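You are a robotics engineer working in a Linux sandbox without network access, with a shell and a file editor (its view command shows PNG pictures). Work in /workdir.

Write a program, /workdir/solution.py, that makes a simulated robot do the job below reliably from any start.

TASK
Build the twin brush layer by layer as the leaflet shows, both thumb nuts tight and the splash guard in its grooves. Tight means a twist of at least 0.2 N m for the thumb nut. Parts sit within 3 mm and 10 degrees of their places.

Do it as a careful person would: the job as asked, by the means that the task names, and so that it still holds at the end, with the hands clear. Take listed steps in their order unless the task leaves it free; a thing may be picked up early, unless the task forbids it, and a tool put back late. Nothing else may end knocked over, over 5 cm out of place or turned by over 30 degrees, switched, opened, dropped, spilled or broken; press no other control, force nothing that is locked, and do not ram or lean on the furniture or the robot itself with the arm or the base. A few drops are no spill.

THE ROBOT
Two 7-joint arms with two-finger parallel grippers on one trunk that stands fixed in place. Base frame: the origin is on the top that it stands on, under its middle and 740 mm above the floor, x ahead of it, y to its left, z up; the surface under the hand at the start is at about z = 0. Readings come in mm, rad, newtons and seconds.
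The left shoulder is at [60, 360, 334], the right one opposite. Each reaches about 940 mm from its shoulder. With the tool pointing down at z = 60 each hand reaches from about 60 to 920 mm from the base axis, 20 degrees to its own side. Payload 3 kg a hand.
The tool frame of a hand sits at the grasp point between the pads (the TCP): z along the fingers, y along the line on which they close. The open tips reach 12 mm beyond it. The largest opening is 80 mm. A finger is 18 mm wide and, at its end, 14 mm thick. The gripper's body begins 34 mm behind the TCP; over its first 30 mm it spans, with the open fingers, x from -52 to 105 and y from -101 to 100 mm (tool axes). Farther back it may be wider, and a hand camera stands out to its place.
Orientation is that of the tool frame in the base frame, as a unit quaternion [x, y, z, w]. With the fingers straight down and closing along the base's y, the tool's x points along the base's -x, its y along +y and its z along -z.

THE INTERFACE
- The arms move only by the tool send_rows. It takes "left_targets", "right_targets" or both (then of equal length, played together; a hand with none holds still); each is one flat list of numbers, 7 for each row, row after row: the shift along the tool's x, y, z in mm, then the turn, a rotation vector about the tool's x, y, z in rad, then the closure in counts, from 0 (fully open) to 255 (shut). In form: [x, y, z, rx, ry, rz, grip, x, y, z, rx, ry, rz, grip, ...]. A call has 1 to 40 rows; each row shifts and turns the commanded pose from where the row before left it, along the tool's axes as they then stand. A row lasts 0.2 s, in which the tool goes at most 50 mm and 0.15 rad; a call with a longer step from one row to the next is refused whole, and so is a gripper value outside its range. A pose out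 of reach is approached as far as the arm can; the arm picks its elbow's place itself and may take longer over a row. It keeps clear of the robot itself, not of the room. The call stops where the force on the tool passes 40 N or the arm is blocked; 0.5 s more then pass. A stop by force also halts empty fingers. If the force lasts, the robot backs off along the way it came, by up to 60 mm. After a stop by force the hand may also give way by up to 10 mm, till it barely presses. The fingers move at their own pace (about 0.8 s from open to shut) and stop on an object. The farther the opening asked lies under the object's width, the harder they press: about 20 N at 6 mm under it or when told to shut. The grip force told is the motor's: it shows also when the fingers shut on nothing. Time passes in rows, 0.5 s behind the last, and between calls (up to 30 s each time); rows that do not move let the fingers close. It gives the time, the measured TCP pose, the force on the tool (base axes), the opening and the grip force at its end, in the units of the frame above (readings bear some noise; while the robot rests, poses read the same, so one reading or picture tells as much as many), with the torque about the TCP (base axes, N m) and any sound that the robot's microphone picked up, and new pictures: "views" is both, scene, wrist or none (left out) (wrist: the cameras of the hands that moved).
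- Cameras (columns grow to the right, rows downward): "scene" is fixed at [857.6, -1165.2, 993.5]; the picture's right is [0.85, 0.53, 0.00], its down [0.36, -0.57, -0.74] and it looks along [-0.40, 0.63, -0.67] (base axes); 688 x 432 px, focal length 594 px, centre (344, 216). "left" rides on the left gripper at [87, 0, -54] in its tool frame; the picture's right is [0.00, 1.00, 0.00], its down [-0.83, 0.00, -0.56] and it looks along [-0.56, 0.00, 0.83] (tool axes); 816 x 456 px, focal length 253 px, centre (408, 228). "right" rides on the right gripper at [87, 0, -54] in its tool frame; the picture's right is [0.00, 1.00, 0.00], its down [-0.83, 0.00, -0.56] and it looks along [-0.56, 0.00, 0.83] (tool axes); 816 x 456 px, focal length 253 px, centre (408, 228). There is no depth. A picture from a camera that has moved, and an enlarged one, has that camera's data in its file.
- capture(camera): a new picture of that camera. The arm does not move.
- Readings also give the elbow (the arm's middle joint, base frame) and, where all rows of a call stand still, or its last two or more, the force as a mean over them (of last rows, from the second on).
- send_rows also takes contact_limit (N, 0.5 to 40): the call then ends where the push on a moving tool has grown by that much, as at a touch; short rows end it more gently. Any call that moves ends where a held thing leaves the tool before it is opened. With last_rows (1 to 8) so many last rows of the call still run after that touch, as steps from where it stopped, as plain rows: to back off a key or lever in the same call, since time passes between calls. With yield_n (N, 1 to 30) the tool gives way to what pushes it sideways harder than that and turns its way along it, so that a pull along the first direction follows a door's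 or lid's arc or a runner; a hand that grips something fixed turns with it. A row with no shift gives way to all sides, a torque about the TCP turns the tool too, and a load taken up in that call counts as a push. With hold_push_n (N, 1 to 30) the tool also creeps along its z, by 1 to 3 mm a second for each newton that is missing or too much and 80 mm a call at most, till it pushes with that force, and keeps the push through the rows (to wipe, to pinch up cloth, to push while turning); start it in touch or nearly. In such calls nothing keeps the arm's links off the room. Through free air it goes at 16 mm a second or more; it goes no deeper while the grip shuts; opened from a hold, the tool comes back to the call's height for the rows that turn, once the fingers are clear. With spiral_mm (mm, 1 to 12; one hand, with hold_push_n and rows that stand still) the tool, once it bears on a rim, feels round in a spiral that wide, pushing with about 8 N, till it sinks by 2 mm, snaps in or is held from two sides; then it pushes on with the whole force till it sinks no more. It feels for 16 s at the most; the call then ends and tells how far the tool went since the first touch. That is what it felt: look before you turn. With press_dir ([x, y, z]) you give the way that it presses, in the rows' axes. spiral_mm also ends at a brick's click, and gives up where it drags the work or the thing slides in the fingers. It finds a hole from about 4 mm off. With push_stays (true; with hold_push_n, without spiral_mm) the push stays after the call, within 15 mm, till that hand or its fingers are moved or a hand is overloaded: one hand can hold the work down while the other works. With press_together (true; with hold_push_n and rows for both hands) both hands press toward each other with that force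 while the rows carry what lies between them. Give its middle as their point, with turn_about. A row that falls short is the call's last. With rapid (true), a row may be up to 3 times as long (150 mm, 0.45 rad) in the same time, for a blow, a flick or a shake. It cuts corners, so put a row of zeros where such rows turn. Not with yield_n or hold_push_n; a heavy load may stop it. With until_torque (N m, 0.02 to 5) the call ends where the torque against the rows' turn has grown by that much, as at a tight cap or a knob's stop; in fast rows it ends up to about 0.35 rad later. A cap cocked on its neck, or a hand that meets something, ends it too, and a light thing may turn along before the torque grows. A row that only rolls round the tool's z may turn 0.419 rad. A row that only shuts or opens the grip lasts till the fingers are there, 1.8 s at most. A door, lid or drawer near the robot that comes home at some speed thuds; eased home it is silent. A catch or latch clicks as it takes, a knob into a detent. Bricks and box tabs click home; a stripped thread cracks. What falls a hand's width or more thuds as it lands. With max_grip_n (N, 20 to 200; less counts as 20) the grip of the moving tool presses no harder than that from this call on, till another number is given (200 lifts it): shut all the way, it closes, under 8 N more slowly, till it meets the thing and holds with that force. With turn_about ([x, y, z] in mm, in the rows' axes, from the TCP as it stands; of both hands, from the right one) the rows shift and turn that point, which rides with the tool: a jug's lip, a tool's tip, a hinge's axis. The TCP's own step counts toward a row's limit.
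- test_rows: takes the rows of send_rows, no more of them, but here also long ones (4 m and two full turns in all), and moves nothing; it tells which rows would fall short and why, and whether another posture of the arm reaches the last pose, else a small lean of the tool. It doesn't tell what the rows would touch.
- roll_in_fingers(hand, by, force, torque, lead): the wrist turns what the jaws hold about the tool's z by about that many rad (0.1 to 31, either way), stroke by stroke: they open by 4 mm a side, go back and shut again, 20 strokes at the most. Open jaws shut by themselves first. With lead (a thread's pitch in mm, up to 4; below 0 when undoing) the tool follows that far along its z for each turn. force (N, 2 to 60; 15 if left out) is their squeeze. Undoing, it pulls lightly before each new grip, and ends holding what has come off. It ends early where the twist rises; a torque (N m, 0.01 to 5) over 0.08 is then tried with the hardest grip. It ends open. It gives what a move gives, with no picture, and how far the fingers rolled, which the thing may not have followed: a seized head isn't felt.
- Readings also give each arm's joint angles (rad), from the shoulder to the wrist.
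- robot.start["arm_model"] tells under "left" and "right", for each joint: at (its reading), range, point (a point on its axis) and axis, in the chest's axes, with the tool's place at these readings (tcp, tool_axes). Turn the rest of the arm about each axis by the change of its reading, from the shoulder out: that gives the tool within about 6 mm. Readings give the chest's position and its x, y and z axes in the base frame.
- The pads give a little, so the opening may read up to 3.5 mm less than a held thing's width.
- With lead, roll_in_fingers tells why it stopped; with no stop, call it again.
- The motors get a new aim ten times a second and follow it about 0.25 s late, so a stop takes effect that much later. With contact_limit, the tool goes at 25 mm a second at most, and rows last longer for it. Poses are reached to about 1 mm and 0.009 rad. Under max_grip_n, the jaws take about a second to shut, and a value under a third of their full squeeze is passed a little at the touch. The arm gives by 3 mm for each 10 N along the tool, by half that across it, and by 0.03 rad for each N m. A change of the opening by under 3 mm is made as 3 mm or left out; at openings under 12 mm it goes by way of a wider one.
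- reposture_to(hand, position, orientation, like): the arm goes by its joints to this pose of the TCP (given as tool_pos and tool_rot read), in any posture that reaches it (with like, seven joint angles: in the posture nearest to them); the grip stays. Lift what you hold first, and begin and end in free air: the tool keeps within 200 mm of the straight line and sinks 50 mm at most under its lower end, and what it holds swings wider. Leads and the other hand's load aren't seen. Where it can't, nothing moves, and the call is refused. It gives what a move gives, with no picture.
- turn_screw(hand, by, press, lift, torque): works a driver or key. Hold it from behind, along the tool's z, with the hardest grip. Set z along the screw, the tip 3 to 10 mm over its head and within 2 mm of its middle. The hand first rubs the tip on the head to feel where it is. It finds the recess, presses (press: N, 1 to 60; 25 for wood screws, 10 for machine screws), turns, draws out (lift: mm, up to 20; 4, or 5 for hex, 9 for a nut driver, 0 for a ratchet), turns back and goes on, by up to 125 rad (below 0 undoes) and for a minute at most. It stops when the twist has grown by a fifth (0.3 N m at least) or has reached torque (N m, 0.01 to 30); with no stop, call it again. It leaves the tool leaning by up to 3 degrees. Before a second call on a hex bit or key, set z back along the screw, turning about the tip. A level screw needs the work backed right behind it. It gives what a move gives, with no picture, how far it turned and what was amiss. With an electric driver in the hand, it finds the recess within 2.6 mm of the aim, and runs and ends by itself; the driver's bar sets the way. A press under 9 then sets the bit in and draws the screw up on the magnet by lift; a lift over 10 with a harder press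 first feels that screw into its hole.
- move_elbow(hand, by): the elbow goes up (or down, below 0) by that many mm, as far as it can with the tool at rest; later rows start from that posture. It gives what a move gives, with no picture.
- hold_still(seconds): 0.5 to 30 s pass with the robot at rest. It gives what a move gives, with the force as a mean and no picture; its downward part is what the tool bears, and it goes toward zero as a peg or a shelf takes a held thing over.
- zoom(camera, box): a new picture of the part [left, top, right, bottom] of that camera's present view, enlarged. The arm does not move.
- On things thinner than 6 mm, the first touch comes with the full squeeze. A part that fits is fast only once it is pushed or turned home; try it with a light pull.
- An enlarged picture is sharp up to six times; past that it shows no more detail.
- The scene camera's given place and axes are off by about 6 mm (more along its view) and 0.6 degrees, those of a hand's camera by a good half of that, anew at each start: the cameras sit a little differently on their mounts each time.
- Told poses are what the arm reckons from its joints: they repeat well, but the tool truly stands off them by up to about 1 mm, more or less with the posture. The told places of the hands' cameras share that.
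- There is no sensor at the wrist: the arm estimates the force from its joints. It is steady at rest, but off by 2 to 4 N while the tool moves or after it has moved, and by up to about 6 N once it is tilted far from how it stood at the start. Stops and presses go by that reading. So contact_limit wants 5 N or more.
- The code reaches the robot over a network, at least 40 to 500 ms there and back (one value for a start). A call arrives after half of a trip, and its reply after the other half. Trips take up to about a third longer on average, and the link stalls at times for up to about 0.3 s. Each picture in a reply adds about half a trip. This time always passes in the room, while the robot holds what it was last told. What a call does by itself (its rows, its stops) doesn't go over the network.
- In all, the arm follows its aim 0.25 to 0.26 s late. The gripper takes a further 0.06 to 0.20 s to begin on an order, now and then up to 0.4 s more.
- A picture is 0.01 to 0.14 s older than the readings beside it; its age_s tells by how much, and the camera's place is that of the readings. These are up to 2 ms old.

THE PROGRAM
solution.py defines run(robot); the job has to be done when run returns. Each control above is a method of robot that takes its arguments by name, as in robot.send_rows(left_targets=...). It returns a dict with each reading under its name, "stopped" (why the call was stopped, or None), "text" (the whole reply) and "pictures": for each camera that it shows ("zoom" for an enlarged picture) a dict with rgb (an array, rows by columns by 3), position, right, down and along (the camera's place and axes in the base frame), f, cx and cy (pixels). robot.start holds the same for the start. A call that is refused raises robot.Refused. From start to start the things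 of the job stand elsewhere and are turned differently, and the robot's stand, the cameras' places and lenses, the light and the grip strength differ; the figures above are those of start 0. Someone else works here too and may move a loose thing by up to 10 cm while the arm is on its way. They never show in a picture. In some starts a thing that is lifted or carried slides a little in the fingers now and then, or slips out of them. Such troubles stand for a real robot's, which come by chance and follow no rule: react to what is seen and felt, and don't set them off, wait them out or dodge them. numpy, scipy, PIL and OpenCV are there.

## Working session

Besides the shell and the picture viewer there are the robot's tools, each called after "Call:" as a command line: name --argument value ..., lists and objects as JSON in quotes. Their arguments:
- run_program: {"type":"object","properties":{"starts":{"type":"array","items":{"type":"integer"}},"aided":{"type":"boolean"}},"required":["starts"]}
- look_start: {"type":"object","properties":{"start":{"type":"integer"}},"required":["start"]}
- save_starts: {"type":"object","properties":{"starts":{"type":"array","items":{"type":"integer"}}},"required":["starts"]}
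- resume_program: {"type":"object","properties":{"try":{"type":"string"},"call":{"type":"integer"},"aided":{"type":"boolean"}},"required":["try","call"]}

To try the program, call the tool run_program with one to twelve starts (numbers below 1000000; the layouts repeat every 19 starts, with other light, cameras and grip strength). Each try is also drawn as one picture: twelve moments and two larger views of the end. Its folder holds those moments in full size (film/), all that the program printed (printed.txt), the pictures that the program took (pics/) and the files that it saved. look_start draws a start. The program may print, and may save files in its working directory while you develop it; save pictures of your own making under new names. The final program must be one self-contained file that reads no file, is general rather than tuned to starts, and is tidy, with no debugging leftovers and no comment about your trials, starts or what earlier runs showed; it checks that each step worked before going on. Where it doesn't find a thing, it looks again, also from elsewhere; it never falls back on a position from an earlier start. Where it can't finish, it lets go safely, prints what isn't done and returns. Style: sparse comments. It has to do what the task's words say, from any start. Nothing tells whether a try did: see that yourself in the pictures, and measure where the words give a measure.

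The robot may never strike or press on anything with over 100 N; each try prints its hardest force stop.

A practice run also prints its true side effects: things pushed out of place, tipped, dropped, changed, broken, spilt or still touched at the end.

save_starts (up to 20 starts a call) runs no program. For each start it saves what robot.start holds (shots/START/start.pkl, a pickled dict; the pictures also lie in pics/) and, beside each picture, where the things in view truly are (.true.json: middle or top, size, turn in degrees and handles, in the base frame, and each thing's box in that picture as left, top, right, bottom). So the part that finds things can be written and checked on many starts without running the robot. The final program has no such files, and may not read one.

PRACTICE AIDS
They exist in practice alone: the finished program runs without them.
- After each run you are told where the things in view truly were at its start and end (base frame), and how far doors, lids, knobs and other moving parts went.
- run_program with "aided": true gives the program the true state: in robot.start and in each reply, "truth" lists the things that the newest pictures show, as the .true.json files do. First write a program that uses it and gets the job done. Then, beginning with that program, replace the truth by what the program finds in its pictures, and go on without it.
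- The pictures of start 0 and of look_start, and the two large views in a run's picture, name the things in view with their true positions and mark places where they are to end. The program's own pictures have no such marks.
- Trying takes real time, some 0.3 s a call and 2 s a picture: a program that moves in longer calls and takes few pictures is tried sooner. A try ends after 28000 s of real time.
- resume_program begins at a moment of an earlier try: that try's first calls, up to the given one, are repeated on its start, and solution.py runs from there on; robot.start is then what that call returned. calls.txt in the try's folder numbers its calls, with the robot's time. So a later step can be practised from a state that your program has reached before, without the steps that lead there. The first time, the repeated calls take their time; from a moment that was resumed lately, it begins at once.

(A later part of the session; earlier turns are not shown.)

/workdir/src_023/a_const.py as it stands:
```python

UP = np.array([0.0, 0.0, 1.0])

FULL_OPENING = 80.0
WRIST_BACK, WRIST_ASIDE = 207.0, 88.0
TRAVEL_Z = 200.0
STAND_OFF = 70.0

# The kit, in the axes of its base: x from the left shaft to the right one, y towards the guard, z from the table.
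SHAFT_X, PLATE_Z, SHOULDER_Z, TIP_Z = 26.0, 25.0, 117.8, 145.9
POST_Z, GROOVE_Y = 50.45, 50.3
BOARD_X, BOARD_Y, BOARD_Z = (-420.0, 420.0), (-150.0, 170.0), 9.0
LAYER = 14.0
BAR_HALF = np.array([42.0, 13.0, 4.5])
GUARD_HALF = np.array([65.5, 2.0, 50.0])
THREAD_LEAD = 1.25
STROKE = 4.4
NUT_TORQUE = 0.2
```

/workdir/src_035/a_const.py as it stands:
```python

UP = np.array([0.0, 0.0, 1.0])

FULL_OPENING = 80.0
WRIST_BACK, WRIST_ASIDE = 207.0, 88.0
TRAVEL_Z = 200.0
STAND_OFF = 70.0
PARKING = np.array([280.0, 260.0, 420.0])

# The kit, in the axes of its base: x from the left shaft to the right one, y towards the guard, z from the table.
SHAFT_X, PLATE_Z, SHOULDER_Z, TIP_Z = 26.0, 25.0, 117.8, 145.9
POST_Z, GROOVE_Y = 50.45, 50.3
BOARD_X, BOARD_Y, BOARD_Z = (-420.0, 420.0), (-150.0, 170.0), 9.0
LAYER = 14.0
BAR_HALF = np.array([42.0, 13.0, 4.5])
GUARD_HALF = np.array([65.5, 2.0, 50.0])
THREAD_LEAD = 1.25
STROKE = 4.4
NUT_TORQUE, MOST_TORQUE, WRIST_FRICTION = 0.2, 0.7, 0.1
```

```bash
cd /workdir && cat src/i_job.py
```

```text
# ---------------------------------------------------------------- the job

class Job:
    # Where the hand looks over the board from: x, y, z and the camera's side, in the axes of the kit.
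    LOOKOUTS = ([(330, -40, 330, 180), (60, -60, 330, 180), (-60, -20, 330, 0), (-280, 150, 330, 0)],
                [(-330, 20, 300, 270), (-120, 130, 330, 270), (120, 60, 330, 270), (330, -120, 330, 270), (90, -160, 380, 330)])

    def __init__(self, robot):
        shared = {'readings': robot.start}
        self.robot, self.bench = robot, Bench(None, [], [], [], [])
        self.arm, self.idle_arm = Arm(robot, 'right', shared), Arm(robot, 'left', shared)
        self.held = None  # its pose is in the tool's axes

    # ------------------------------------------------------------ getting about

    def over(self, x, y, z, yaw):
        return self.bench.base @ hand_pose((x, y, z), np.radians(yaw))

    @property
    def hub(self):
        place = apply(self.bench.base, (0, 0, TRAVEL_Z))
        return hand_pose(place, heading(place - self.arm.shoulder) + np.pi + self.arm.easy_roll)

    def route(self, goal, *then):
        """A clear way to the goal that the arm can follow and go on from, or None."""
        hand = Hand(self.arm.opening if self.held else self.arm.width, load=self.held)
        ways = itertools.islice(routes(self.arm, goal, hand, self.bench.obstacles(), self.hub), 3)
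        return next((way for way in ways if self.arm.reaches(*way, *then)), None)

    def follow(self, *goals, **options):
        arrived = self.arm.move(*goals, **options)
        if not arrived: log('NOT ARRIVED', [g[:3, 3].round().tolist() for g in goals], self.arm.pose[:3, 3], self.arm.read('joint angles'), words(self.arm.shared['readings']))  # dev
        self.check_hold()
        if not arrived:
            raise Trouble(f'the {self.arm.name} arm did not get where it was sent')

    def travel(self, goal):
        way = self.route(goal)
        if way is None:
            raise Trouble(f'the {self.arm.name} arm found no clear way')
        self.follow(*way)

    def check_hold(self):
        if self.held and not self.held.kind.fills(self.arm.opening):
            name, self.held = self.held.kind.name, None
            raise Trouble(f'the {name} left the fingers')

    def rise(self):
        """Takes the hand up from wherever it stands."""
        arm = self.arm
        if arm.aim[2, 3] < 60:
            arm.move(backed(arm.aim, STAND_OFF), step=20)
        arm.move(raised_to(arm.aim, max(arm.aim[2, 3], TRAVEL_Z)), step=20)
        self.check_hold()

    def untwist(self):
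        """Near its own foot the arm may wind itself into a posture that leads nowhere; this takes it out again."""
        arm = self.arm
        if arm.twist > 1.3 or self.route(self.hub) is None:
            arm.move(raised_to(arm.aim, 400))
            arm.reposture(raised_to(self.hub, 400))
            log('REPOSTURE', arm.read('joint angles'))  # dev
            self.travel(self.hub)
        elif arm.twist > 0.7:
            arm.raise_elbow()

    # ------------------------------------------------------------ looking

    def base_view(self):
        corners = [grid((-85, 85), (-55, 70), (20, 20), step=200), grid((-35, 35), (-8, 8), (150, 150), step=200)]
        return self.arm.zoom(apply(self.bench.base, np.vstack(corners)))

    def find_base(self):
        points = lattice((100, 900), (-800, 400), PLATE_Z, 4.0)
        for position, yaw in (((380, -330, 400), 200), ((330, -80, 400), 225), ((330, -560, 400), 160)):
            self.arm.go(hand_pose(position, np.radians(yaw)))
            plan = Plan(self.arm.look(), points)
            for spot in peaks(points, plan.likeness('base') * plan.steep, 0.15, 120)[:3]:
                view = self.arm.zoom(spot + grid((-110, 110), (-110, 110), (0, 100), step=300))
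                guesses = [level(spot * (1, 1, 0), a) for a in np.radians(np.arange(0, 360, 3))]
                shifts = grid((-32, 32), (-32, 32), (0, 0), step=2.0)
                base, quality = best_fit([view], base_model, guesses, shifts, 6, 1.8, (0, 1, 2, 5))
                if quality > 0.5:
                    self.bench.base = raised_to(base, 0.0)
                    return
        raise Trouble('the base was not found')

    def calibrate(self):
        """Looks at the base from three sides and works out how the camera really sits on the hand."""
        arm, base = self.arm, self.bench.base
        anchors = np.array([(x, y, z) for x in (-45, 45) for y, z in ((0, TIP_Z), (0, 70), (GROOVE_Y, POST_Z))])
        guesses = [base @ level((0, 0, z), a) for a in (-0.03, 0, 0.03) for z in (-6, 0, 6)]
        sights = []
        for roll in np.radians((110, 0, -110, -55, 55)) * np.sign(arm.easy_roll):
            way = self.route(raised_to(self.hub, 215) @ level((0, 0, 0), -roll))
            if way is None:
                continue
            self.follow(*way)
            view = self.base_view()
            T, quality = best_fit([view], self.bench.model, guesses,
                                  grid((-12, 12), (-12, 12), (0, 0), step=1.0), 3, 0.9)
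            if quality > 0.45:
                sights.append((view.camera, apply(inverse(view.camera) @ T, anchors)))
            if len(sights) == 3:
                break
        else:
            raise Trouble('the base could not be measured')

        def misses(x):
            rows = [x[:3] / (3, 3, 6), x[3:6] / 0.007]
            for camera, seen in sights:
                due = apply(inverse(camera @ pose(x[:3], x[3:6])) @ level((*x[6:8], 0), x[8]), anchors)
                rows.append((seen[:, :2] - due[:, :2] / due[:, 2:] * seen[:, 2:]).ravel() / 0.3)
            return np.concatenate(rows)

        x = least_squares(misses, np.r_[np.zeros(6), base[:2, 3], heading(base[:3, 0])], x_scale='jac').x
        arm.mount, self.bench.base = arm.mount @ pose(x[:3], x[3:6]), level((*x[6:8], 0), x[8])
        log('calibrated', x[:3], np.degrees(x[3:6]), x[6:8], np.degrees(x[8]))  # dev

    def measure_base(self):
        """Takes the base's place anew, from where the hand stands or else from where the posts show well."""
        for reach, turns in ((3, [0]), (12, np.radians(np.arange(-6, 7, 2)))):
            if reach > 3:
                self.travel(self.over(0, 45, 210, 0))
            guesses = [self.bench.base @ level((0, 0, 0), turn) for turn in turns]
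            view = self.base_view()
            base, quality = best_fit([view], self.bench.model, guesses, grid((-reach, reach), (-reach, reach), (0, 0), step=0.8), free=(0, 1, 5))
            log('base', reach, quality, (inverse(self.bench.base) @ base)[:2, 3], np.degrees(heading(base[:3, 0])))  # dev
            keep('base', [view], guess=self.bench.base, T=base, quality=quality, fitted=len(self.bench.fitted))  # dev
            if quality > 0.52 and apart(base, self.bench.base) < 1.2 * reach:
                self.bench.base = base
                return

    def survey(self, wanted):
        """Looks over the bench for the loose things, from more places if none of the wanted kind shows."""
        views, guards = [], [thing for thing in self.bench.loose if thing.kind is GUARD and wanted is not GUARD]
        for lookouts in self.LOOKOUTS:
            for lookout in lookouts:
                way = self.route(self.over(*lookout))
                if way:
                    self.follow(*way)
                    views.append(self.arm.look())
            if not views:
                continue
            keep('survey', views, base=self.bench.base, fitted=[(t.kind.name, t.pose) for t in self.bench.fitted])  # dev
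            guards = guards or self.find_guard(views)
            self.bench.loose = spot_things(views, self.bench) + guards
            log('survey', [(t.kind.name[:3], *t.place.round().astype(int).tolist()) for t in self.bench.loose])  # dev
            if guards and any(thing.kind is wanted for thing in self.bench.loose):
                return
        raise Trouble(f'no {wanted.name if guards else GUARD.name} was found')

    def find_guard(self, views):
        """From afar other things look like the guard, so each likely one gets a closer look."""
        for guard in spot_guards(views, self.bench):
            if self.look_at_guard(guard):
                if self.bench.holder is None:
                    self.bench.holder = guard.pose
                return [guard]
        return []

    def look_at_guard(self, guard):
        """Measures the guard from where its upper face shows; False if it is not there."""
        over, face = level(guard.place, heading(guard.pose[:3, 0])), upper_face(guard.pose)
        sides = [np.sign(face @ over[:3, 1])] if 0.05 < face[2] < 0.8 else [1, -1]
        for aside, height in ((60, 260), (0, 130)):
            ways = (self.route(over @ hand_pose((0, side * aside, height), side * np.pi / 2)) for side in sides)
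            way = min(filter(None, ways), key=lambda way: self.arm.turn_to(way[-1]), default=None)
            if way:
                self.follow(*way)
                return self.examine(guard, 8)
        return False

    def examine(self, thing, within):
        """Measures a loose thing from where the hand stands; False if it is not there."""
        view = self.arm.zoom(apply(thing.pose, thing.kind.corners(within + 4)))
        T, quality = identify(view, thing, within, self.bench)
        keep('examine', [view], kind=thing.kind.name, guess=thing.pose, T=T, quality=quality)  # dev
        log('examine', thing.kind.name, quality, T[:3, 3], np.degrees(tilt_of(T)))  # dev
        if quality > 0.5:
            thing.pose = T
        else:
            self.bench.phantoms.append(thing)
        return quality > 0.5

    def in_hand(self, kind, H):
        """Where a thing is between the fingers, in the tool's axes, and how well it was seen."""
        arm = self.arm
        view = arm.zoom(apply(arm.pose @ H, kind.corners(20 if kind is GUARD else 6)))
        tool = arm.pose
        T = refine([view], kind.model, tool @ H)
        quality = support(view, kind.model, T)
        if quality < 0.6 or kind is GUARD:
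            pitch_step, step, aside = (0.5, 0.6, 0) if kind is GUARD else (6, 1.0, 3)
            turns = [level((0, 0, 0), a) for a in ((0, -0.26, 0.26, 0.52) if kind.turns == 6 else (0,))]
            guesses = [tool @ pose(rotvec=(0, pitch, 0)) @ H @ turn for pitch in np.radians(np.arange(-24, 25, pitch_step)) for turn in turns]
            shifts = grid((-8, 8), (-aside, aside), (-6, 9), step=step) @ tool[:3, :3].T
            T, quality = max((T, quality), best_fit([view], kind.model, guesses, shifts, 5), key=lambda fit: fit[1])
        keep('in_hand', [view], kind=kind.name, guess=tool @ H, T=T, quality=quality, tool=tool)  # dev
        seen = inverse(tool) @ T
        if not kind.turns:
            seen = pose(seen[:3, 3], swing(H[:3, 2], seen[:3, 2])) @ moved_to(H, 0)
        log('in hand', kind.name, quality, seen[:3, 3], 'change', (seen - H)[:3, 3], np.degrees(rotvec_of(seen @ inverse(H))))  # dev
        return seen, quality

    def find_on_base(self, part, below, above):
        """Where a part is, in the axes of the kit, if it is on its seat or this far under or over it; else None."""
        kind, T = part.kind, self.bench.base @ part.pose
        corners = apply(T, kind.corners(5))
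        view = self.arm.zoom(np.vstack([corners - below * UP, corners + above * UP]))
        guesses = [T @ level((0, 0, 0), yaw) for yaw in ((0, 0.26, -0.26, 0.52) if kind.turns == 6 else (0,))]
        shifts = grid((-1, 1), (-1, 1), (-below, above), step=0.7)
        found, quality = best_fit([view], kind.model, guesses, shifts, 2, free=(0, 1, 2, 5))
        keep('on_base', [view], kind=kind.name, seat=T, T=found, quality=quality)  # dev
        log('on base', kind.name, quality, (found - T)[:3, 3])  # dev
        return inverse(self.bench.base) @ found if quality > 0.5 and gap(found[:3, 3], T[:3, 3]) < 3 else None

    def is_seated(self, part):
        """Looks whether the part sits in its place, if need be from several sides."""
        for roll in (None, -1.2, 1.2):
            if roll is not None:
                self.travel(self.hub @ level((0, 0, 0), roll))
            found = self.find_on_base(part, 8, 8)
            if found is not None and abs(found[2, 3] - part.pose[2, 3]) < 3:
                return True
        return False

    # ------------------------------------------------------------ taking and putting down

    def plan_grasp(self, thing):
        """The best grasp that the arm can reach and the way to its stand-off, or None."""
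        for grasp in grasps(self.arm, thing, self.bench)[:40]:
            self.arm.width = grasp.hand.opening
            way = self.route(backed(grasp.pose, STAND_OFF), grasp.pose, *grasp.way_out)
            if way:
                return grasp, way
        return None

    def approach(self, thing, depth):
        """Measures the thing from close by and moves aside what is in the way; gives the grasp and the way to it."""
        plan = self.plan_grasp(thing) or self.plan_grasp(Thing(thing.kind, shifted(thing.pose, 45 * UP)))
        for within in (16, 6, 6):
            if plan is None:
                break
            self.follow(*plan[1])
            if not self.examine(thing, within):
                raise Trouble(f'the {thing.kind.name} is no longer where it was seen')
            plan = self.plan_grasp(thing)
            if plan and self.arm.turn_to(plan[0].pose) < 0.3 and len(plan[1]) == 1:
                break
        others = blockers(self.arm, thing, self.bench) if plan is None and depth else []
        for other in others:
            log('BLOCKER', other.kind.name, other.place)  # dev
            self.take(other, depth - 1)
            self.put_down()
        if others:
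            return self.approach(thing, depth - 1)
        if plan is None:
            self.bench.misses.append(thing.pose)
            raise Trouble(f'the {thing.kind.name} cannot be gripped where it lies')
        return plan

    def take(self, thing, depth=2):
        """Picks the thing up and tells how it was gripped."""
        grasp, way = self.approach(thing, depth)
        log('grasp', grasp.pose[:3, 3], 'roll', np.degrees(self.arm.roll(grasp.pose)), 'tilt', 180 - np.degrees(tilt_of(grasp.pose)), 'rel', np.degrees(lean_of(inverse(grasp.pose) @ thing.pose)), 'fold', self.arm.fold(grasp.pose), 'room', grasp.hand.room(grasp.pose, self.bench.obstacles(thing)))  # dev
        try:
            self.follow(*way, backed(grasp.pose, 38))
            if not self.arm.move(grasp.pose, step=6, contact_limit=8):
                log('STOPPED', (inverse(grasp.pose) @ self.arm.pose)[:3, 3], self.arm.read('ft_force'), self.arm.read('joint angles'), words(self.arm.shared['readings']))  # dev
                raise Trouble(f'the fingers did not get round the {thing.kind.name}')
            self.clasp(thing)
        except Trouble:
            self.bench.misses.append(grasp.pose)
< truncated lines 275-371 >
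...n guard, which is too wide for the fingers

    def rescue(self, guard):
        """Wipes the guard to a ledge, tips it up against that and grips it."""
        for _ in range(4):
            ledge = self.bench.ledge(guard)
            x, y, z = apply(inverse(ledge), guard.place)
            turn = wrap(heading(guard.pose[:3, 0]) - heading(ledge[:3, 0]), np.pi)
            log('fallen guard', np.array([x, y, z]), np.degrees(turn), np.degrees(np.arccos(abs(guard.pose[2, 1]))))  # dev
            if abs(x) < 15 and y < GUARD_HALF[2] + 15 and z < 5 and abs(turn) < 0.1:
                return self.tip_up(guard, ledge @ pose((x, 0, 0)), y + GUARD_HALF[2])
            self.wipe(guard, ledge, turn)
            self.bench.loose.remove(guard)
            self.survey(GUARD)
            guard = next(thing for thing in self.bench.loose if thing.kind is GUARD)
        raise Trouble('the fallen splash guard does not come to a ledge')

    def across(self, ledge):
        """The hand's yaw at which it closes across this ledge."""
        return min(heading(ledge[:3, 0]) + np.array([0, np.pi]), key=lambda yaw: abs(self.arm.roll(hand_pose(ledge[:3, 3], yaw))))

    def wipe(self, guard, ledge, turn):
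        """Presses the fingertips on the guard and slides it till a long edge lies along the ledge."""
        arm, yaw = self.arm, self.across(ledge)
        x, y, _ = apply(inverse(ledge), guard.place)
        arm.width = 40
        start = hand_pose(guard.place + FINGER_REACH * UP, yaw + turn)
        self.travel(shifted(start, 60 * UP))
        arm.move(shifted(start, -3 * UP), step=4, contact_limit=6)
        log('wipe', arm.pose[:3, 3], arm.read('ft_force'))  # dev
        clear = max(y, GUARD_HALF[2] + 10 + min(30, 70 * abs(turn)))
        for place, by in (((x, clear), turn), ((0, clear), 0), ((0, GUARD_HALF[2] + 5), 0)):
            goal = hand_pose((*apply(ledge, (*place, 0))[:2], arm.aim[2, 3]), yaw + by)
            arm.move(goal, step=6, turn=0.07, hold_push_n=9)
            log('   wiped', arm.pose[:3, 3], arm.read('ft_force'), arm.shared['readings']['stopped'])  # dev
        self.rise()

    def tip_up(self, guard, ledge, far_edge):
        """One finger pins the flat guard against the ledge and lifts its far edge along an arc; then the fingers close."""
        arm, (_, thick, high) = self.arm, 2 * GUARD_HALF
        hand = hand_pose((0, 0, 0), self.across(ledge) - heading(ledge[:3, 0]))
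        tip = pose((0, np.sign(hand[1, 1]) * FULL_OPENING / 2, FINGER_REACH))

        def tool(out, up, lean, depth=0.0):
            return ledge @ pose((0, out, up), (-np.radians(lean), 0, 0)) @ hand @ inverse(backed(tip, depth))

        arm.width = FULL_OPENING
        self.travel(tool(far_edge + 12, 50, 6))
        self.follow(tool(far_edge + 12, 14, 6))
        arm.move(tool(far_edge + 12, 0, 6), step=2, contact_limit=5)
        floor = apply(inverse(ledge) @ arm.pose, tip[:3, 3])[2]
        arm.move(tool(far_edge + 12, floor + 0.3, 6))
        pinned = not arm.move(tool(high - 8, floor + 0.3, 6), step=2, contact_limit=8)
        foot = apply(inverse(ledge) @ arm.pose, tip[:3, 3])[1] - high
        log('pinned', pinned, floor, foot, arm.read('ft_force'))  # dev
        if not pinned or abs(foot) > 6:
            raise Trouble('the fallen splash guard does not bear against the ledge')
        arc = [tool(foot - 1.8 + high * np.cos(a) + thick * np.sin(a), floor + 0.3 + high * np.sin(a),
                    np.interp(a, (0, 0.45, 1), (6, 28, 10)), np.interp(a, (0.45, 1), (0, 10))) for a in np.linspace(0, 1, 19)]
        arrived = arm.move(*arc)
        log('arc', arrived, arm.pose[:3, 3], arm.read('ft_force'), arm.shared['readings']['stopped'])  # dev
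        guard.pose = ledge @ pose((0, foot + thick / 2, 0), (-np.radians(10), 0, 0)) @ pose(GUARD_HALF[2] * UP)
        self.clasp(guard)
        self.rise()

    # ------------------------------------------------------------ fitting

    def bring(self, seat, entry, highest):
        """Carries the held thing to the place entry; gives its pose for letting go, over its seat and at most this high."""
        arm, kind, H = self.arm, self.held.kind, self.held.pose
        hand, points = Hand(kind.width + 10, kind.width - 2, 30), self.bench.obstacles()
        options = []
        for yaw in np.arange(0, 2 * np.pi, 2 * np.pi / (kind.turns or 12)):
            for z in np.arange(seat[2, 3], highest + 0.1, 2.0):
                target = raised_to(seat, z) @ level((0, 0, 0), yaw)
                T = self.tool_for(target)
                if T[2, 3] > 105 and arm.suits(T) and hand.room(T, points) > 0.55:
                    room = hand.room(shifted(T, 10 * UP), points)
                    options.append((min(room, 3) - 0.1 * z - 0.25 * arm.turn_to(T) - arm.strain(T), target, T))
                    break
        for _, target, T in sorted(options, key=lambda option: -option[0]):
            way = self.route(self.tool_for(moved_to(target, entry)), T)
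            if way:
                self.follow(*way)
                return target
        raise Trouble(f'the {kind.name} cannot be fitted as it is held')

    def tool_for(self, target):
        return self.bench.base @ target @ inverse(self.held.pose)

    def line_up(self, target):
        """Measures the held thing and brings it to the target, which is in the axes of the kit."""
        self.follow(self.tool_for(target), step=10)
        for _ in range(3):
            H, quality = self.in_hand(self.held.kind, self.held.pose)
            if quality < 0.45:
                raise Trouble(f'the {self.held.kind.name} does not sit well in the fingers')
            before, self.held.pose = self.held.pose, H
            if apart(before, H) < 5:
                return
            self.follow(shifted(self.arm.aim, 10 * UP), shifted(self.tool_for(target), 10 * UP), self.tool_for(target), step=10)

    def lower(self, target, heights, limit):
        """Lowers the held thing over the target through these heights, till it meets something; tells its height."""
        self.arm.descend(self.tool_for(raised_to(target, 0.0)), heights, limit)
        self.check_hold()
        return (self.arm.pose @ self.held.pose)[2, 3]

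    def stack(self, part):
        """Threads the held ring, spacer or bar onto the shafts and lets it slide home."""
        kind, seat_z = part.kind, part.pose[2, 3]
        entry_z, shoulder_z = TIP_Z + kind.half[2] + 12, SHOULDER_Z + kind.half[2]
        target = self.bring(part.pose, (*part.place[:2], entry_z), max(seat_z, SHOULDER_Z + 1))
        heights = [z for z in (entry_z - 4, entry_z - 8, shoulder_z + 16, shoulder_z + 9, shoulder_z + 5) if z > target[2, 3] + 3]
        for attempt in range(4):
            self.line_up(raised_to(target, entry_z))
            if attempt:
                self.measure_base()
            z = self.lower(target, heights + [target[2, 3]], 10 + 3 * attempt)
            if z < max(shoulder_z - 4, seat_z + 2):
                self.release()
                return
        raise Trouble(f'the {kind.name} does not go onto the shaft')

    def screw_on(self, part):
        """Sets the held nut on the thread and turns it down till it is tight."""
        arm, seat, on_tip = self.arm, part.pose, TIP_Z + NUT.half[2]
        target = self.bring(raised_to(seat, on_tip), (*part.place[:2], on_tip + 14), on_tip)
        for _ in range(3):
            self.line_up(raised_to(target, on_tip + 14))
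            if abs(self.held.pose[0, 3]) > 3 or abs(lean_of(self.held.pose)) > 0.07:
                raise Trouble('the thumb nut sits askew in the fingers')
            if self.lower(target, on_tip + np.array([10, 7, 4, 2, -6]), 5) < on_tip:
                break
            self.measure_base()
        else:
            raise Trouble('the thumb nut does not go onto the thread')
        self.held = None
        self.tighten(part)

    def regrip_nut(self, part):
        """Winds the wrist back and grips the nut on its thread anew; tells how far over its seat it stands."""
        arm = self.arm
        arm.grip(NUT.width + 12)
        arm.wind(-STROKE / 2)
        found = self.find_on_base(part, 3, 16)
        if found is None:
            raise Trouble('the thumb nut is not on its thread')
        goal = hand_pose(apply(self.bench.base, found[:3, 3]) + NUT.grip_z * UP, yaw_and_tilt(arm.aim)[0])
        for _ in range(2):
            arm.aim = arm.pose
            if apart(arm.aim, goal) > 0.8:
                arm.go(goal)
        arm.grip(0, max_grip_n=45)
        log('regrip', (arm.pose - goal)[:3, 3], arm.read('joint angles'), arm.opening, arm.read('finger_force'), arm.read('ft_force'))  # dev
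        return found[2, 3] - part.pose[2, 3]

    def tighten(self, part):
        """Turns the nut till it sinks no more, well past the twist asked, then feels whether it resists."""
        heights = []
        for _ in range(20):
            heights.append(self.regrip_nut(part))
            if len(heights) < 4 or heights[-1] > 2 or heights[-4] - heights[-1] > 1.3:
                self.arm.spin(STROKE, THREAD_LEAD * (heights[-1] > 1), until_torque=MOST_TORQUE)
                log('stroke', self.arm.read('joint angles'), self.arm.read('ft_force'), self.arm.shared['readings']['stopped'])  # dev
            elif not self.arm.spin(STROKE, until_torque=NUT_TORQUE + WRIST_FRICTION):
                log('tight', self.arm.read('joint angles'), self.arm.shared['readings']['stopped'])  # dev
                self.arm.grip(NUT.width + 12)
                return
        raise Trouble('the thumb nut does not get tight')

    def slot_in(self, part):
        """Sets one lower corner of the held guard into its groove, against the groove's end, then the other, and lowers it."""
        seat_z, on_posts = part.pose[2, 3], POST_Z + GUARD_HALF[2]
        entry = (0, GROOVE_Y + 32, on_posts + 14)
        target = self.bring(part.pose, entry, seat_z + 6)
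        corner = pose(GUARD_HALF * (np.sign(self.held.pose[0, 0]), 0, -1))
        inward = -np.sign(corner[0, 3]) * target[:3, 0]

        def tipped(depth, inset, angle):
            T = shifted(raised_to(target, on_posts - depth), inset * inward)
            return T @ corner @ pose(rotvec=(0, angle * np.sign(corner[0, 3]), 0)) @ inverse(corner)

        for _ in range(4):
            self.line_up(moved_to(target, entry))
            self.measure_base()
            self.follow(self.tool_for(tipped(-14, 2, 0.05)))
            start = tipped(3.5, 2, 0.05)
            if self.lower(start, start[2, 3] + np.array([11, 7, 0]), 5) < start[2, 3] + 1.5:
                self.arm.move(*(self.tool_for(T) for T in (tipped(3.5, -1, 0.05), tipped(3.5, -1, 0))), step=2, turn=0.01, contact_limit=6)
                log('levelled', (self.arm.pose - self.tool_for(tipped(3.5, -1, 0)))[:3, 3], self.arm.read('ft_force'))  # dev
                if self.lower(target, [on_posts - 8, target[2, 3]], 8) < target[2, 3] + 4:
                    self.release()
                    return
            self.follow(self.tool_for(raised_to(target, on_posts + 14)), step=10)
        raise Trouble('the splash guard does not go into its grooves')

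    # ------------------------------------------------------------ the whole

    def fit(self, part):
        self.fetch(part.kind)
        {NUT: self.screw_on, GUARD: self.slot_in}.get(part.kind, self.stack)(part)
        self.check_off(part)

    def check_off(self, part):
        self.rise()
        if part.kind is NUT:
            self.arm.wind()
        self.untwist()
        if not self.is_seated(part):
            raise Trouble(f'the {part.kind.name} is not on its seat')
        self.bench.fitted.append(part)
        self.measure_base()

    def refit(self, part):
        """After trouble the part may be on its seat, part of the way there or anywhere on the bench."""
        kind, seat_z = part.kind, part.pose[2, 3]
        if part in self.bench.fitted:
            return
        self.travel(self.hub)
        self.measure_base()
        found = self.find_on_base(part, 3, 3 if kind is GUARD else TIP_Z + kind.half[2] - seat_z)
        if found is None:
            self.survey(kind)
            self.fit(part)
        elif kind is NUT:
            self.arm.width = NUT.width + 12
            self.travel(hand_pose(apply(self.bench.base, found[:3, 3]) + 40 * UP, yaw_and_tilt(self.hub)[0]))
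            self.tighten(part)
            self.check_off(part)
        elif found[2, 3] < seat_z + 3:
            self.check_off(part)
        else:
            self.bench.loose.append(Thing(kind, self.bench.base @ found))
            self.take(self.bench.loose[-1])
            self.stack(part)
            self.check_off(part)

    def let_go(self):
        """Ends with an empty, open hand well over the bench."""
        if not self.held and self.arm.read('finger_force') > 8:
            self.arm.grip(self.arm.opening + 12)
        self.rise()
        self.untwist()
        if self.held:
            self.put_back() if self.held.kind is GUARD else self.put_down()
        self.arm.grip(FULL_OPENING)
        self.rise()
        self.arm.wind()

    def persist(self, step, retry, tries=7):
        """Does a step; after any trouble it frees the hand and tries again."""
        for attempt in range(tries):
            try:
                if not attempt:
                    return step()
                self.let_go()
                return retry()
            except Exception as trouble:
                print(f'Trouble: {trouble}.')
                log('TROUBLE', repr(trouble), self.arm.shared['readings']['time'])  # dev
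                if not isinstance(trouble, Trouble): import traceback; traceback.print_exc()  # dev
        raise Trouble('the trouble does not go away')

    def clear_the_way(self):
        self.survey(BAR)
        self.make_room()

    def build(self):
        for arm in (self.idle_arm, self.arm):
            arm.go(raised_to(arm.aim, 400))
        self.idle_arm.go(hand_pose(PARKING, heading(PARKING - self.idle_arm.shoulder) + np.pi))
        self.find_base()
        self.calibrate()
        self.persist(self.clear_the_way, self.clear_the_way)
        for part in PARTS:
            state(self, f'STEP {part.kind.name} {part.place}')  # dev
            self.persist(partial(self.fit, part), partial(self.refit, part))

    def finish(self):
        try:
            self.let_go()
            self.arm.move(raised_to(self.arm.aim, 300))
        except Exception as trouble:
            print(f'Trouble: {trouble}.')
        left = [part.kind.name for part in PARTS[len(self.bench.fitted):]]
        print('Not fitted: ' + ', '.join(left) + '.' if left else 'The twin brush is built.')


def run(robot):
    robot = Counting(robot)  # dev
    job = Job(robot)
    try:
        job.build()
    except Exception as trouble:
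        print(f'Giving up: {trouble}.')
        if not isinstance(trouble, Trouble): import traceback; traceback.print_exc()  # dev
    finally:  # dev
        dump()  # dev
    job.finish()
```

```bash
cd /workdir && sed -n 272,375p src/i_job.py
```

```text
            self.clasp(thing)
        except Trouble:
            self.bench.misses.append(grasp.pose)
            raise
        self.arm.move(grasp.way_out[0], step=20)
        self.follow(grasp.way_out[1], step=20)
        return grasp

    def clasp(self, thing):
        arm, kind = self.arm, thing.kind
        H = inverse(arm.pose) @ thing.pose
        arm.grip(max(kind.width - 12, 0))
        log('gripped', arm.opening, arm.read('finger_force'))  # dev
        if not kind.fills(arm.opening):
            raise Trouble(f'the fingers did not close on the {kind.name}')
        self.bench.loose.remove(thing)
        self.held = Thing(kind, shifted(H, (0, -H[1, 3], 0)))

    def fetch(self, kind):
        """Ends with a thing of this kind in the hand, held so that it can be fitted."""
        def ease(thing):
            worth = max((grasp.worth for grasp in grasps(self.arm, thing, self.bench)), default=-20)
            setbacks = sum(gap(miss[:3, 3], thing.place) < 15 for miss in self.bench.misses) + self.bench.doubt(kind, thing.place)
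            return worth - 10 * setbacks

        if not any(thing.kind is kind for thing in self.bench.loose):
            self.survey(kind)
        thing = max((thing for thing in self.bench.loose if thing.kind is kind), key=ease)
        if kind is GUARD and not grasps(self.arm, thing, self.bench):
            self.rescue(thing)
        elif not self.take(thing).final:
            self.take(self.put_down())

    def release(self):
        kind, self.held = self.held.kind, None
        self.arm.grip(min(kind.width + 10, FULL_OPENING))

    def laid_on(self, spot, yaw):
        """The hand's pose when the held thing touches down on this spot, as flat as the hand's body allows."""
        H = self.held.pose
        T = hand_pose((0, 0, 0), yaw) @ pose(rotvec=(0, np.clip(lean_of(H), -0.35, 0.6), 0))
        lowest = apply(T @ H, self.held.kind.skin())[:, 2].min()
        return shifted(T, spot - (*(T @ H)[:2, 3], lowest))

    def plan_put_down(self):
        arm, kind = self.arm, self.held.kind
        hand, points = Hand(kind.width + 14, kind.width - 2, STAND_OFF), self.bench.obstacles()
        for spot in free_spots(self.bench, kind, arm)[:20]:
            options = []
            for yaw in np.arange(0, 2 * np.pi, np.pi / 12):
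                T = self.laid_on(spot, yaw)
                room = hand.room(T, points)
                if room > 1.5 and arm.suits(T) and arm.suits(shifted(T, 40 * UP)):
                    options.append((min(room, 4) - 0.25 * arm.turn_to(T) - 2 * arm.strain(T), yaw, T))
            for _, yaw, T in sorted(options, key=lambda option: -option[0])[:2]:
                way = self.route(shifted(T, 40 * UP), T)
                if way:
                    return spot, yaw, way
        raise Trouble(f'there is no place to put the {kind.name} down')

    def put_down(self):
        """Lays the held thing on a free spot and gives it as it lies there."""
        arm, kind = self.arm, self.held.kind
        spot, yaw, way = self.plan_put_down()
        self.follow(*way)
        H, quality = self.in_hand(kind, self.held.pose)
        if quality > 0.6:
            self.held.pose = H
        goal = self.laid_on(spot, yaw)
        self.follow(shifted(goal, 20 * UP))
        arm.move(shifted(goal, -0.5 * UP), step=4, contact_limit=6)
        log('put down', spot, (arm.pose - goal)[:3, 3], arm.read('ft_force'))  # dev
        self.check_hold()
        lying = Thing(kind, level(spot + kind.half[2] * UP, heading((goal @ self.held.pose)[:3, 0])))
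        self.release()
        self.bench.loose.append(lying)
        self.follow(backed(arm.aim, STAND_OFF))
        if arm.twist > 1.3:
            self.rise()
            self.untwist()
        return lying

    def put_back(self):
        """Stands the held guard in its holder again."""
        home = self.bench.holder
        self.travel(shifted(home, 40 * UP) @ inverse(self.held.pose))
        self.lower(inverse(self.bench.base) @ home, home[2, 3] + np.array([32, 26, 0]), 8)
        self.release()
        self.rise()

    def make_room(self):
        """Moves those things aside that the finished stacks would keep the hand from."""
        now, later = replace(self.bench, loose=[]), replace(self.bench, loose=[], fitted=PARTS[:2 * len(LAYERS)])
        for thing in [thing for thing in self.bench.loose if gap(thing.place, now.base[:3, 3]) < 170]:
            if grasps(self.arm, thing, now) and not grasps(self.arm, thing, later):
                log('MAKE ROOM', thing.kind.name, thing.place)  # dev
                self.take(thing)
                self.put_down()

    # ------------------------------------------------------------ a fallen guard, which is too wide for the fingers

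    def rescue(self, guard):
        """Wipes the guard to a ledge, tips it up against that and grips it."""
        for _ in range(4):
```

```bash
cd /workdir && cat src/h_room.py src/a_const.py
```

```text
# ---------------------------------------------------------------- keeping clear

class Hand:
    """Boxes round the hand in the tool's axes, mirrored in y, each with the room that it needs."""

    def __init__(self, opening, between=0.0, sweep=0.0, load=None):
        self.opening, inner, outer = opening, between / 2, opening / 2
        rows = [(-9, inner, -8, 9, outer + 14, 12, 2.5), (-10, inner, -20, 10, outer + 21, -8, 3),
                (-11, inner, -34, 11, outer + 28, -20, 3), (-24, 0, -112, 24, 93, -34, 4), (-17, 93, -112, 17, 102, -34, 4),
                (-53, 0, -112, -24, 19, -46, 4), (24, 0, -112, 80, 14, -70, 4), (73, 0, -112, 113, 24, -50, 4),
                (-46, 0, -160, 46, 46, -100, 5), (-30, 0, -160, 30, 92, -112, 5), (-60, 0, -280, 60, 60, -160, 8)]
        rows, self.load = np.array(rows, float), load
        self.low, self.high, self.need = rows[:, :3] - sweep * UP, rows[:, 3:6], rows[:, 6]
        self.corners = np.array([[(x, side * high[1], high[2]) for x in (low[0], high[0]) for side in (-1, 1)]
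                                 for low, high in zip(self.low, self.high)])
        self.soles = grid((-9, 9), (inner, outer + 14), (12, 12), step=9)
        self.soles = np.vstack([self.soles, self.soles * (1, -1, 1)])

    def gaps(self, T, points):
        """Each box's distance from the nearest of the points."""
        q = (points - T[:3, 3]) @ T[:3, :3]
        q[:, 1] = np.abs(q[:, 1])
        q = q[np.all((q > self.low.min(0) - 40) & (q < self.high.max(0) + 40), 1)]
        beyond = np.maximum(np.maximum(self.low[:, None] - q, q - self.high[:, None]), 0)
        return np.sqrt(np.min(np.sum(beyond ** 2, 2), 1, initial=1600.0))

    def room_from(self, T, points):
        """The smallest gap as a multiple of what is needed there."""
        return np.min(self.gaps(T, points) / self.need)

    def room(self, T, points):
        """The same, with the gap between the hand's body and the board."""
        return min(self.room_from(T, points), (apply(T, self.corners[3:])[..., 2].min() - BOARD_Z) / 5)

    def leeway(self, T, points):
        """The smallest gap in mm to tall things and to the height that loose parts reach."""
        gaps = [self.gaps(T, points).min(), apply(T, self.corners)[..., 2].min() - 35]
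        if self.load:
            carried = T @ self.load.pose
            beyond = np.maximum(np.abs(apply(inverse(carried), points)) - self.load.kind.half, 0)
            gaps += [np.linalg.norm(beyond, axis=1).min(), apply(carried, self.load.kind.corners())[:, 2].min() - 35]
        return min(gaps)


@dataclass
class Bench:
    """What is known of the work place; the poses of fitted parts are in the axes of the kit."""
    base: np.ndarray
    loose: list
    fitted: list
    phantoms: list       # things that a closer look did not bear out
    misses: list         # poses at which gripping failed
    holder: np.ndarray = None  # where the guard stood in its holder

    def doubt(self, kind, place):
        return sum(thing.kind is kind and gap(thing.place, place) < 15 for thing in self.phantoms)

    @property
    def model(self):
        """The outlines of the base as far as it is built."""
        tops = [[part.place[2] + part.kind.half[2] for part in self.fitted if part.kind is not GUARD and side * part.place[0] >= 0]
                for side in (-1, 1)]
        return partial(base_model, covered=[max(heights, default=PLATE_Z) for heights in tops])

    def ground(self, points, margin=0.0):
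        x, y, _ = np.moveaxis(apply(inverse(self.base), points), -1, 0)
        inside = [(low - margin < value) & (value < high + margin) for value, (low, high) in ((x, BOARD_X), (y, BOARD_Y))]
        return BOARD_Z * (inside[0] & inside[1])

    def beyond_board(self, place):
        """How far the place lies beyond the board's edge, and the level way out across that edge."""
        x, y, _ = apply(inverse(self.base), place)
        out, way = max((x - BOARD_X[1], 0), (y - BOARD_Y[1], 1), (BOARD_X[0] - x, 2), (BOARD_Y[0] - y, 3))
        return out, (self.base @ level((0, 0, 0), way * np.pi / 2))[:3, 0]

    def ledge(self, guard):
        """The foot of the low wall next to a fallen guard, y pointing away from it: the holder's side or the board's edge."""
        out, way = self.beyond_board(guard.place)
        if out > 0:
            x, y, _ = apply(inverse(self.base), guard.place)
            middle = apply(self.base, (np.clip(x, *np.add(BOARD_X, (45, -45))), np.clip(y, *np.add(BOARD_Y, (45, -45))), 0))
            return level(middle + 45 * way, heading(way) - np.pi / 2)
        side = apply(inverse(self.holder), guard.place + 100 * upper_face(guard.pose))[1]
        return raised_to(self.holder, BOARD_Z) @ level((0, 0, 0), np.pi * (side < 0)) @ pose((0, HOLDER_HALF[1], 0))

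    def resting(self, kind, place):
        """How a round thing lies at this place: flat, or leaning on the board's edge."""
        out, way = self.beyond_board(place)
        radius, _, half = kind.half
        if not 0 < out < radius:
            return pose((*place[:2], half + BOARD_Z * (out <= 0)))
        rim = half - 2 * (kind.model is ring_model)  # the bristles are thinner than the hub
        tilts = np.linspace(0, 0.8, 81)
        heights = rim * np.cos(tilts) + radius * np.sin(tilts)
        k = np.argmin(np.abs(out * np.sin(tilts) + (heights - BOARD_Z) * np.cos(tilts) - (half if out < 15.5 else rim)))
        return pose((*place[:2], heights[k]), tilts[k] * np.cross(UP, way))

    def obstacles(self, but=None):
        own = [grid((-84, 84), (-56, 71), (PLATE_Z, PLATE_Z), step=7)]
        for side in (-1, 1):
            own += [column(7, PLATE_Z, SHOULDER_Z) + (side * SHAFT_X, 0, 0), column(4, SHOULDER_Z, TIP_Z) + (side * SHAFT_X, 0, 0),
                    grid((57, 72), (43, 57), (PLATE_Z, POST_Z), step=7) * (side, 1, 1),
                    grid((16, 24), (-120, -80), (16, 16), step=8) * (side, 1, 1)]
        leaflet = grid((-245, 240), (BOARD_Y[1] + 15,) * 2, (0, 275), step=14)
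        leaflet[:, 1] += 0.6 * leaflet[:, 2]
        own += [leaflet, grid((-600, 600), (360, 360), (0, 250), step=25), grid((-600, 600), (360, 560), (250, 250), step=25)]
        own += [apply(part.pose, part.kind.skin()) for part in self.fitted]
        points = [apply(self.base, np.vstack(own)), column(50, 0, 115, 10), column(28, 115, 330, 12)]
        points += [apply(thing.pose, thing.kind.skin()) for thing in self.loose if thing is not but]
        if self.holder is not None:
            x, y, z = HOLDER_HALF
            points.append(apply(raised_to(self.holder, BOARD_Z), grid((-x, x), (-y, y), (2 * z, 2 * z), step=6)))
        return np.vstack(points)


def backed(T, by):
    return T @ pose((0, 0, -by))


def wrist_leeway(arm, T, points):
    wrist = arm.wrist(T)
    return min(np.linalg.norm(points - wrist, axis=1).min(), wrist[2] - 35) - 62


def routes(arm, goal, hand, points, hub):
    """Ways to the goal that keep clear of things, shortest first: straight out, across, straight in."""
    height = TRAVEL_Z + (hand.load.kind.half[2] * 2 if hand.load else 0)
    points = points[points[:, 2] > 35]

    def leeway(T):
        return min(hand.leeway(T, points), wrist_leeway(arm, T, points))

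    def clear(way, growth):
        ends = [(end, leeway(end) - 1) for end in (way[0], way[-1])]
        return all(arm.suits(T) and leeway(T) >= min(25, *(room + growth * apart(T, end) for end, room in ends))
                   for T in arm.path(way[1:], 20, 0.15, way[0]))

    def exits(T):
        rise = height - T[2, 3]
        ends = [raised_to(T, height)] + [backed(T, rise / -T[2, 2])] * int(T[2, 2] > -0.98) if rise > 5 else []
        return [[]] + [[end] for end in ends if clear([T, end], 0.0)]

    ways = itertools.product(exits(arm.aim), ([], [raised_to(hub, height)]), exits(goal))
    ways = [(out + via + back + [goal], (out or [arm.aim]) + via + (back or [goal])) for out, via, back in ways]
    for way, across in sorted(ways, key=lambda ways: sum(map(apart, [arm.aim] + ways[0], ways[0]))):
        if apart(across[0], across[-1]) < 25 or clear(across, 0.1):
            yield way


@dataclass
class Grasp:
    pose: np.ndarray
    hand: Hand
    final: bool          # whether the thing can be measured and fitted as it is then held
    worth: float

    @property
    def way_out(self):
        lifted = shifted(self.pose, 12 * UP)
        return lifted, backed(lifted, STAND_OFF - 12)


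def grasps(arm, thing, bench):
    """Ways to grip the thing across its width with room round the hand, best first."""
    kind, normal = thing.kind, thing.pose[:3, 2]
    points = bench.obstacles(but=thing)
    points = points[np.linalg.norm(points - thing.place, axis=1) < 450]
    frame = pose(thing.place, swing(UP, normal)) if kind.round else thing.pose
    yaws = np.arange(0, 2 * np.pi, np.pi / 16 if kind.round else np.pi)
    found = []
    leans = [(lean, 0) for lean in np.radians((0, 8, 16, 25, 33, 40, 45, 50, 55, -8, -16, -24, -35))]
    leans += [(lean, 8) for lean in np.radians((50, 55)) if kind.round]
    for aside in (0, -7, 7, -14, 14, -20, 20) if kind is BAR else (0,):
        hand = Hand(kind.width + 12 + 2 * abs(aside), kind.width - 6, STAND_OFF)
        for yaw, (lean, short) in itertools.product(yaws, leans):
            height = kind.grip_z + 12 * np.cos(lean) + 9 * abs(np.sin(lean)) - 12
            T = frame @ hand_pose((0, aside, height), yaw) @ pose((-short, 0, 0), (0, lean, 0))
            soles = apply(T, hand.soles)
            lift = max(0.0, np.max(bench.ground(soles, 3.0) + 1.8 - soles[:, 2])) / normal[2]
            T = shifted(T, lift * normal)
            if lift > 5 or T[2, 2] > -0.55 or not (arm.suits(T) and arm.suits(backed(T, STAND_OFF))):
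                continue
            room = hand.room(T, points)
            final = 0 <= lean <= kind.most_lean
            if room >= 1 and wrist_leeway(arm, T, points) > 10 and (final or kind is not GUARD):
                awkward = 2 * abs(lean) + 2 * lean ** 2 + 0.8 * (not final) + 0.2 * (lift + short) + 0.05 * abs(aside)
                strain = arm.strain(T) + arm.strain(backed(T, STAND_OFF)) + 0.25 * arm.turn_to(T)
                tried = 3 * sum(ramp(apart(T, miss), 50, 0) for miss in bench.misses)
                found.append(Grasp(T, hand, final, 2.5 * np.log(min(room, 3.0)) - awkward - strain - tried))
    return sorted(found, key=lambda grasp: -grasp.worth)


def blockers(arm, thing, bench):
    """The fewest loose things that have to go before this one can be gripped."""
    others = [other for other in bench.loose if other is not thing and other.kind is not GUARD]
    skins = [apply(other.pose, other.kind.skin()) for other in others]
    cleared = replace(bench, loose=[other for other in bench.loose if other.kind is GUARD])
    groups = [[other for other, skin in zip(others, skins) if grasp.hand.room_from(grasp.pose, skin) < 1.3]
              for grasp in grasps(arm, thing, cleared)[:20]]
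    return min(filter(None, groups), key=len, default=[])


def free_spots(bench, kind, arm):
    """Places where a thing can lie flat and be taken again with an upright hand, best first."""
    points, margin = bench.obstacles(), kind.half[0] + 8
    spots = apply(bench.base, grid(BOARD_X, BOARD_Y, (BOARD_Z, BOARD_Z), step=12))
    spots = spots[bench.ground(spots, -margin) > 0]
    room, headroom = (cKDTree(some[:, :2]).query(spots[:, :2])[0] for some in (points, points[points[:, 2] > 45]))
    reach = np.linalg.norm(spots[:, :2] - arm.shoulder[:2], axis=1)
    ease = ramp(reach, 290, 380) * ramp(reach, 760, 640)
    score = 2 * ramp(room - margin, 0, 45) + ramp(headroom, 60, 200) + 2 * ease
    return peaks(spots[None], np.where((room > margin) & (ease > 0), score, 0)[None], 0, 40)



UP = np.array([0.0, 0.0, 1.0])

FULL_OPENING, FINGER_REACH = 80.0, 12.0
WRIST_BACK, WRIST_ASIDE = 207.0, 88.0
TRAVEL_Z = 200.0
STAND_OFF = 70.0
PARKING = np.array([280.0, 260.0, 420.0])

# The kit, in the axes of its base: x from the left shaft to the right one, y towards the guard, z from the table.
SHAFT_X, PLATE_Z, SHOULDER_Z, TIP_Z = 26.0, 25.0, 117.8, 145.9
POST_Z, GROOVE_Y = 50.45, 50.3
BOARD_X, BOARD_Y, BOARD_Z = (-420.0, 420.0), (-150.0, 170.0), 9.0
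LAYER = 14.0
BAR_HALF = np.array([42.0, 13.0, 4.5])
GUARD_HALF = np.array([65.5, 2.0, 50.0])
HOLDER_HALF = np.array([41.0, 12.0, 10.0])
THREAD_LEAD = 1.25
STROKE = 4.4
NUT_TORQUE, MOST_TORQUE, WRIST_FRICTION = 0.2, 0.7, 0.1
```

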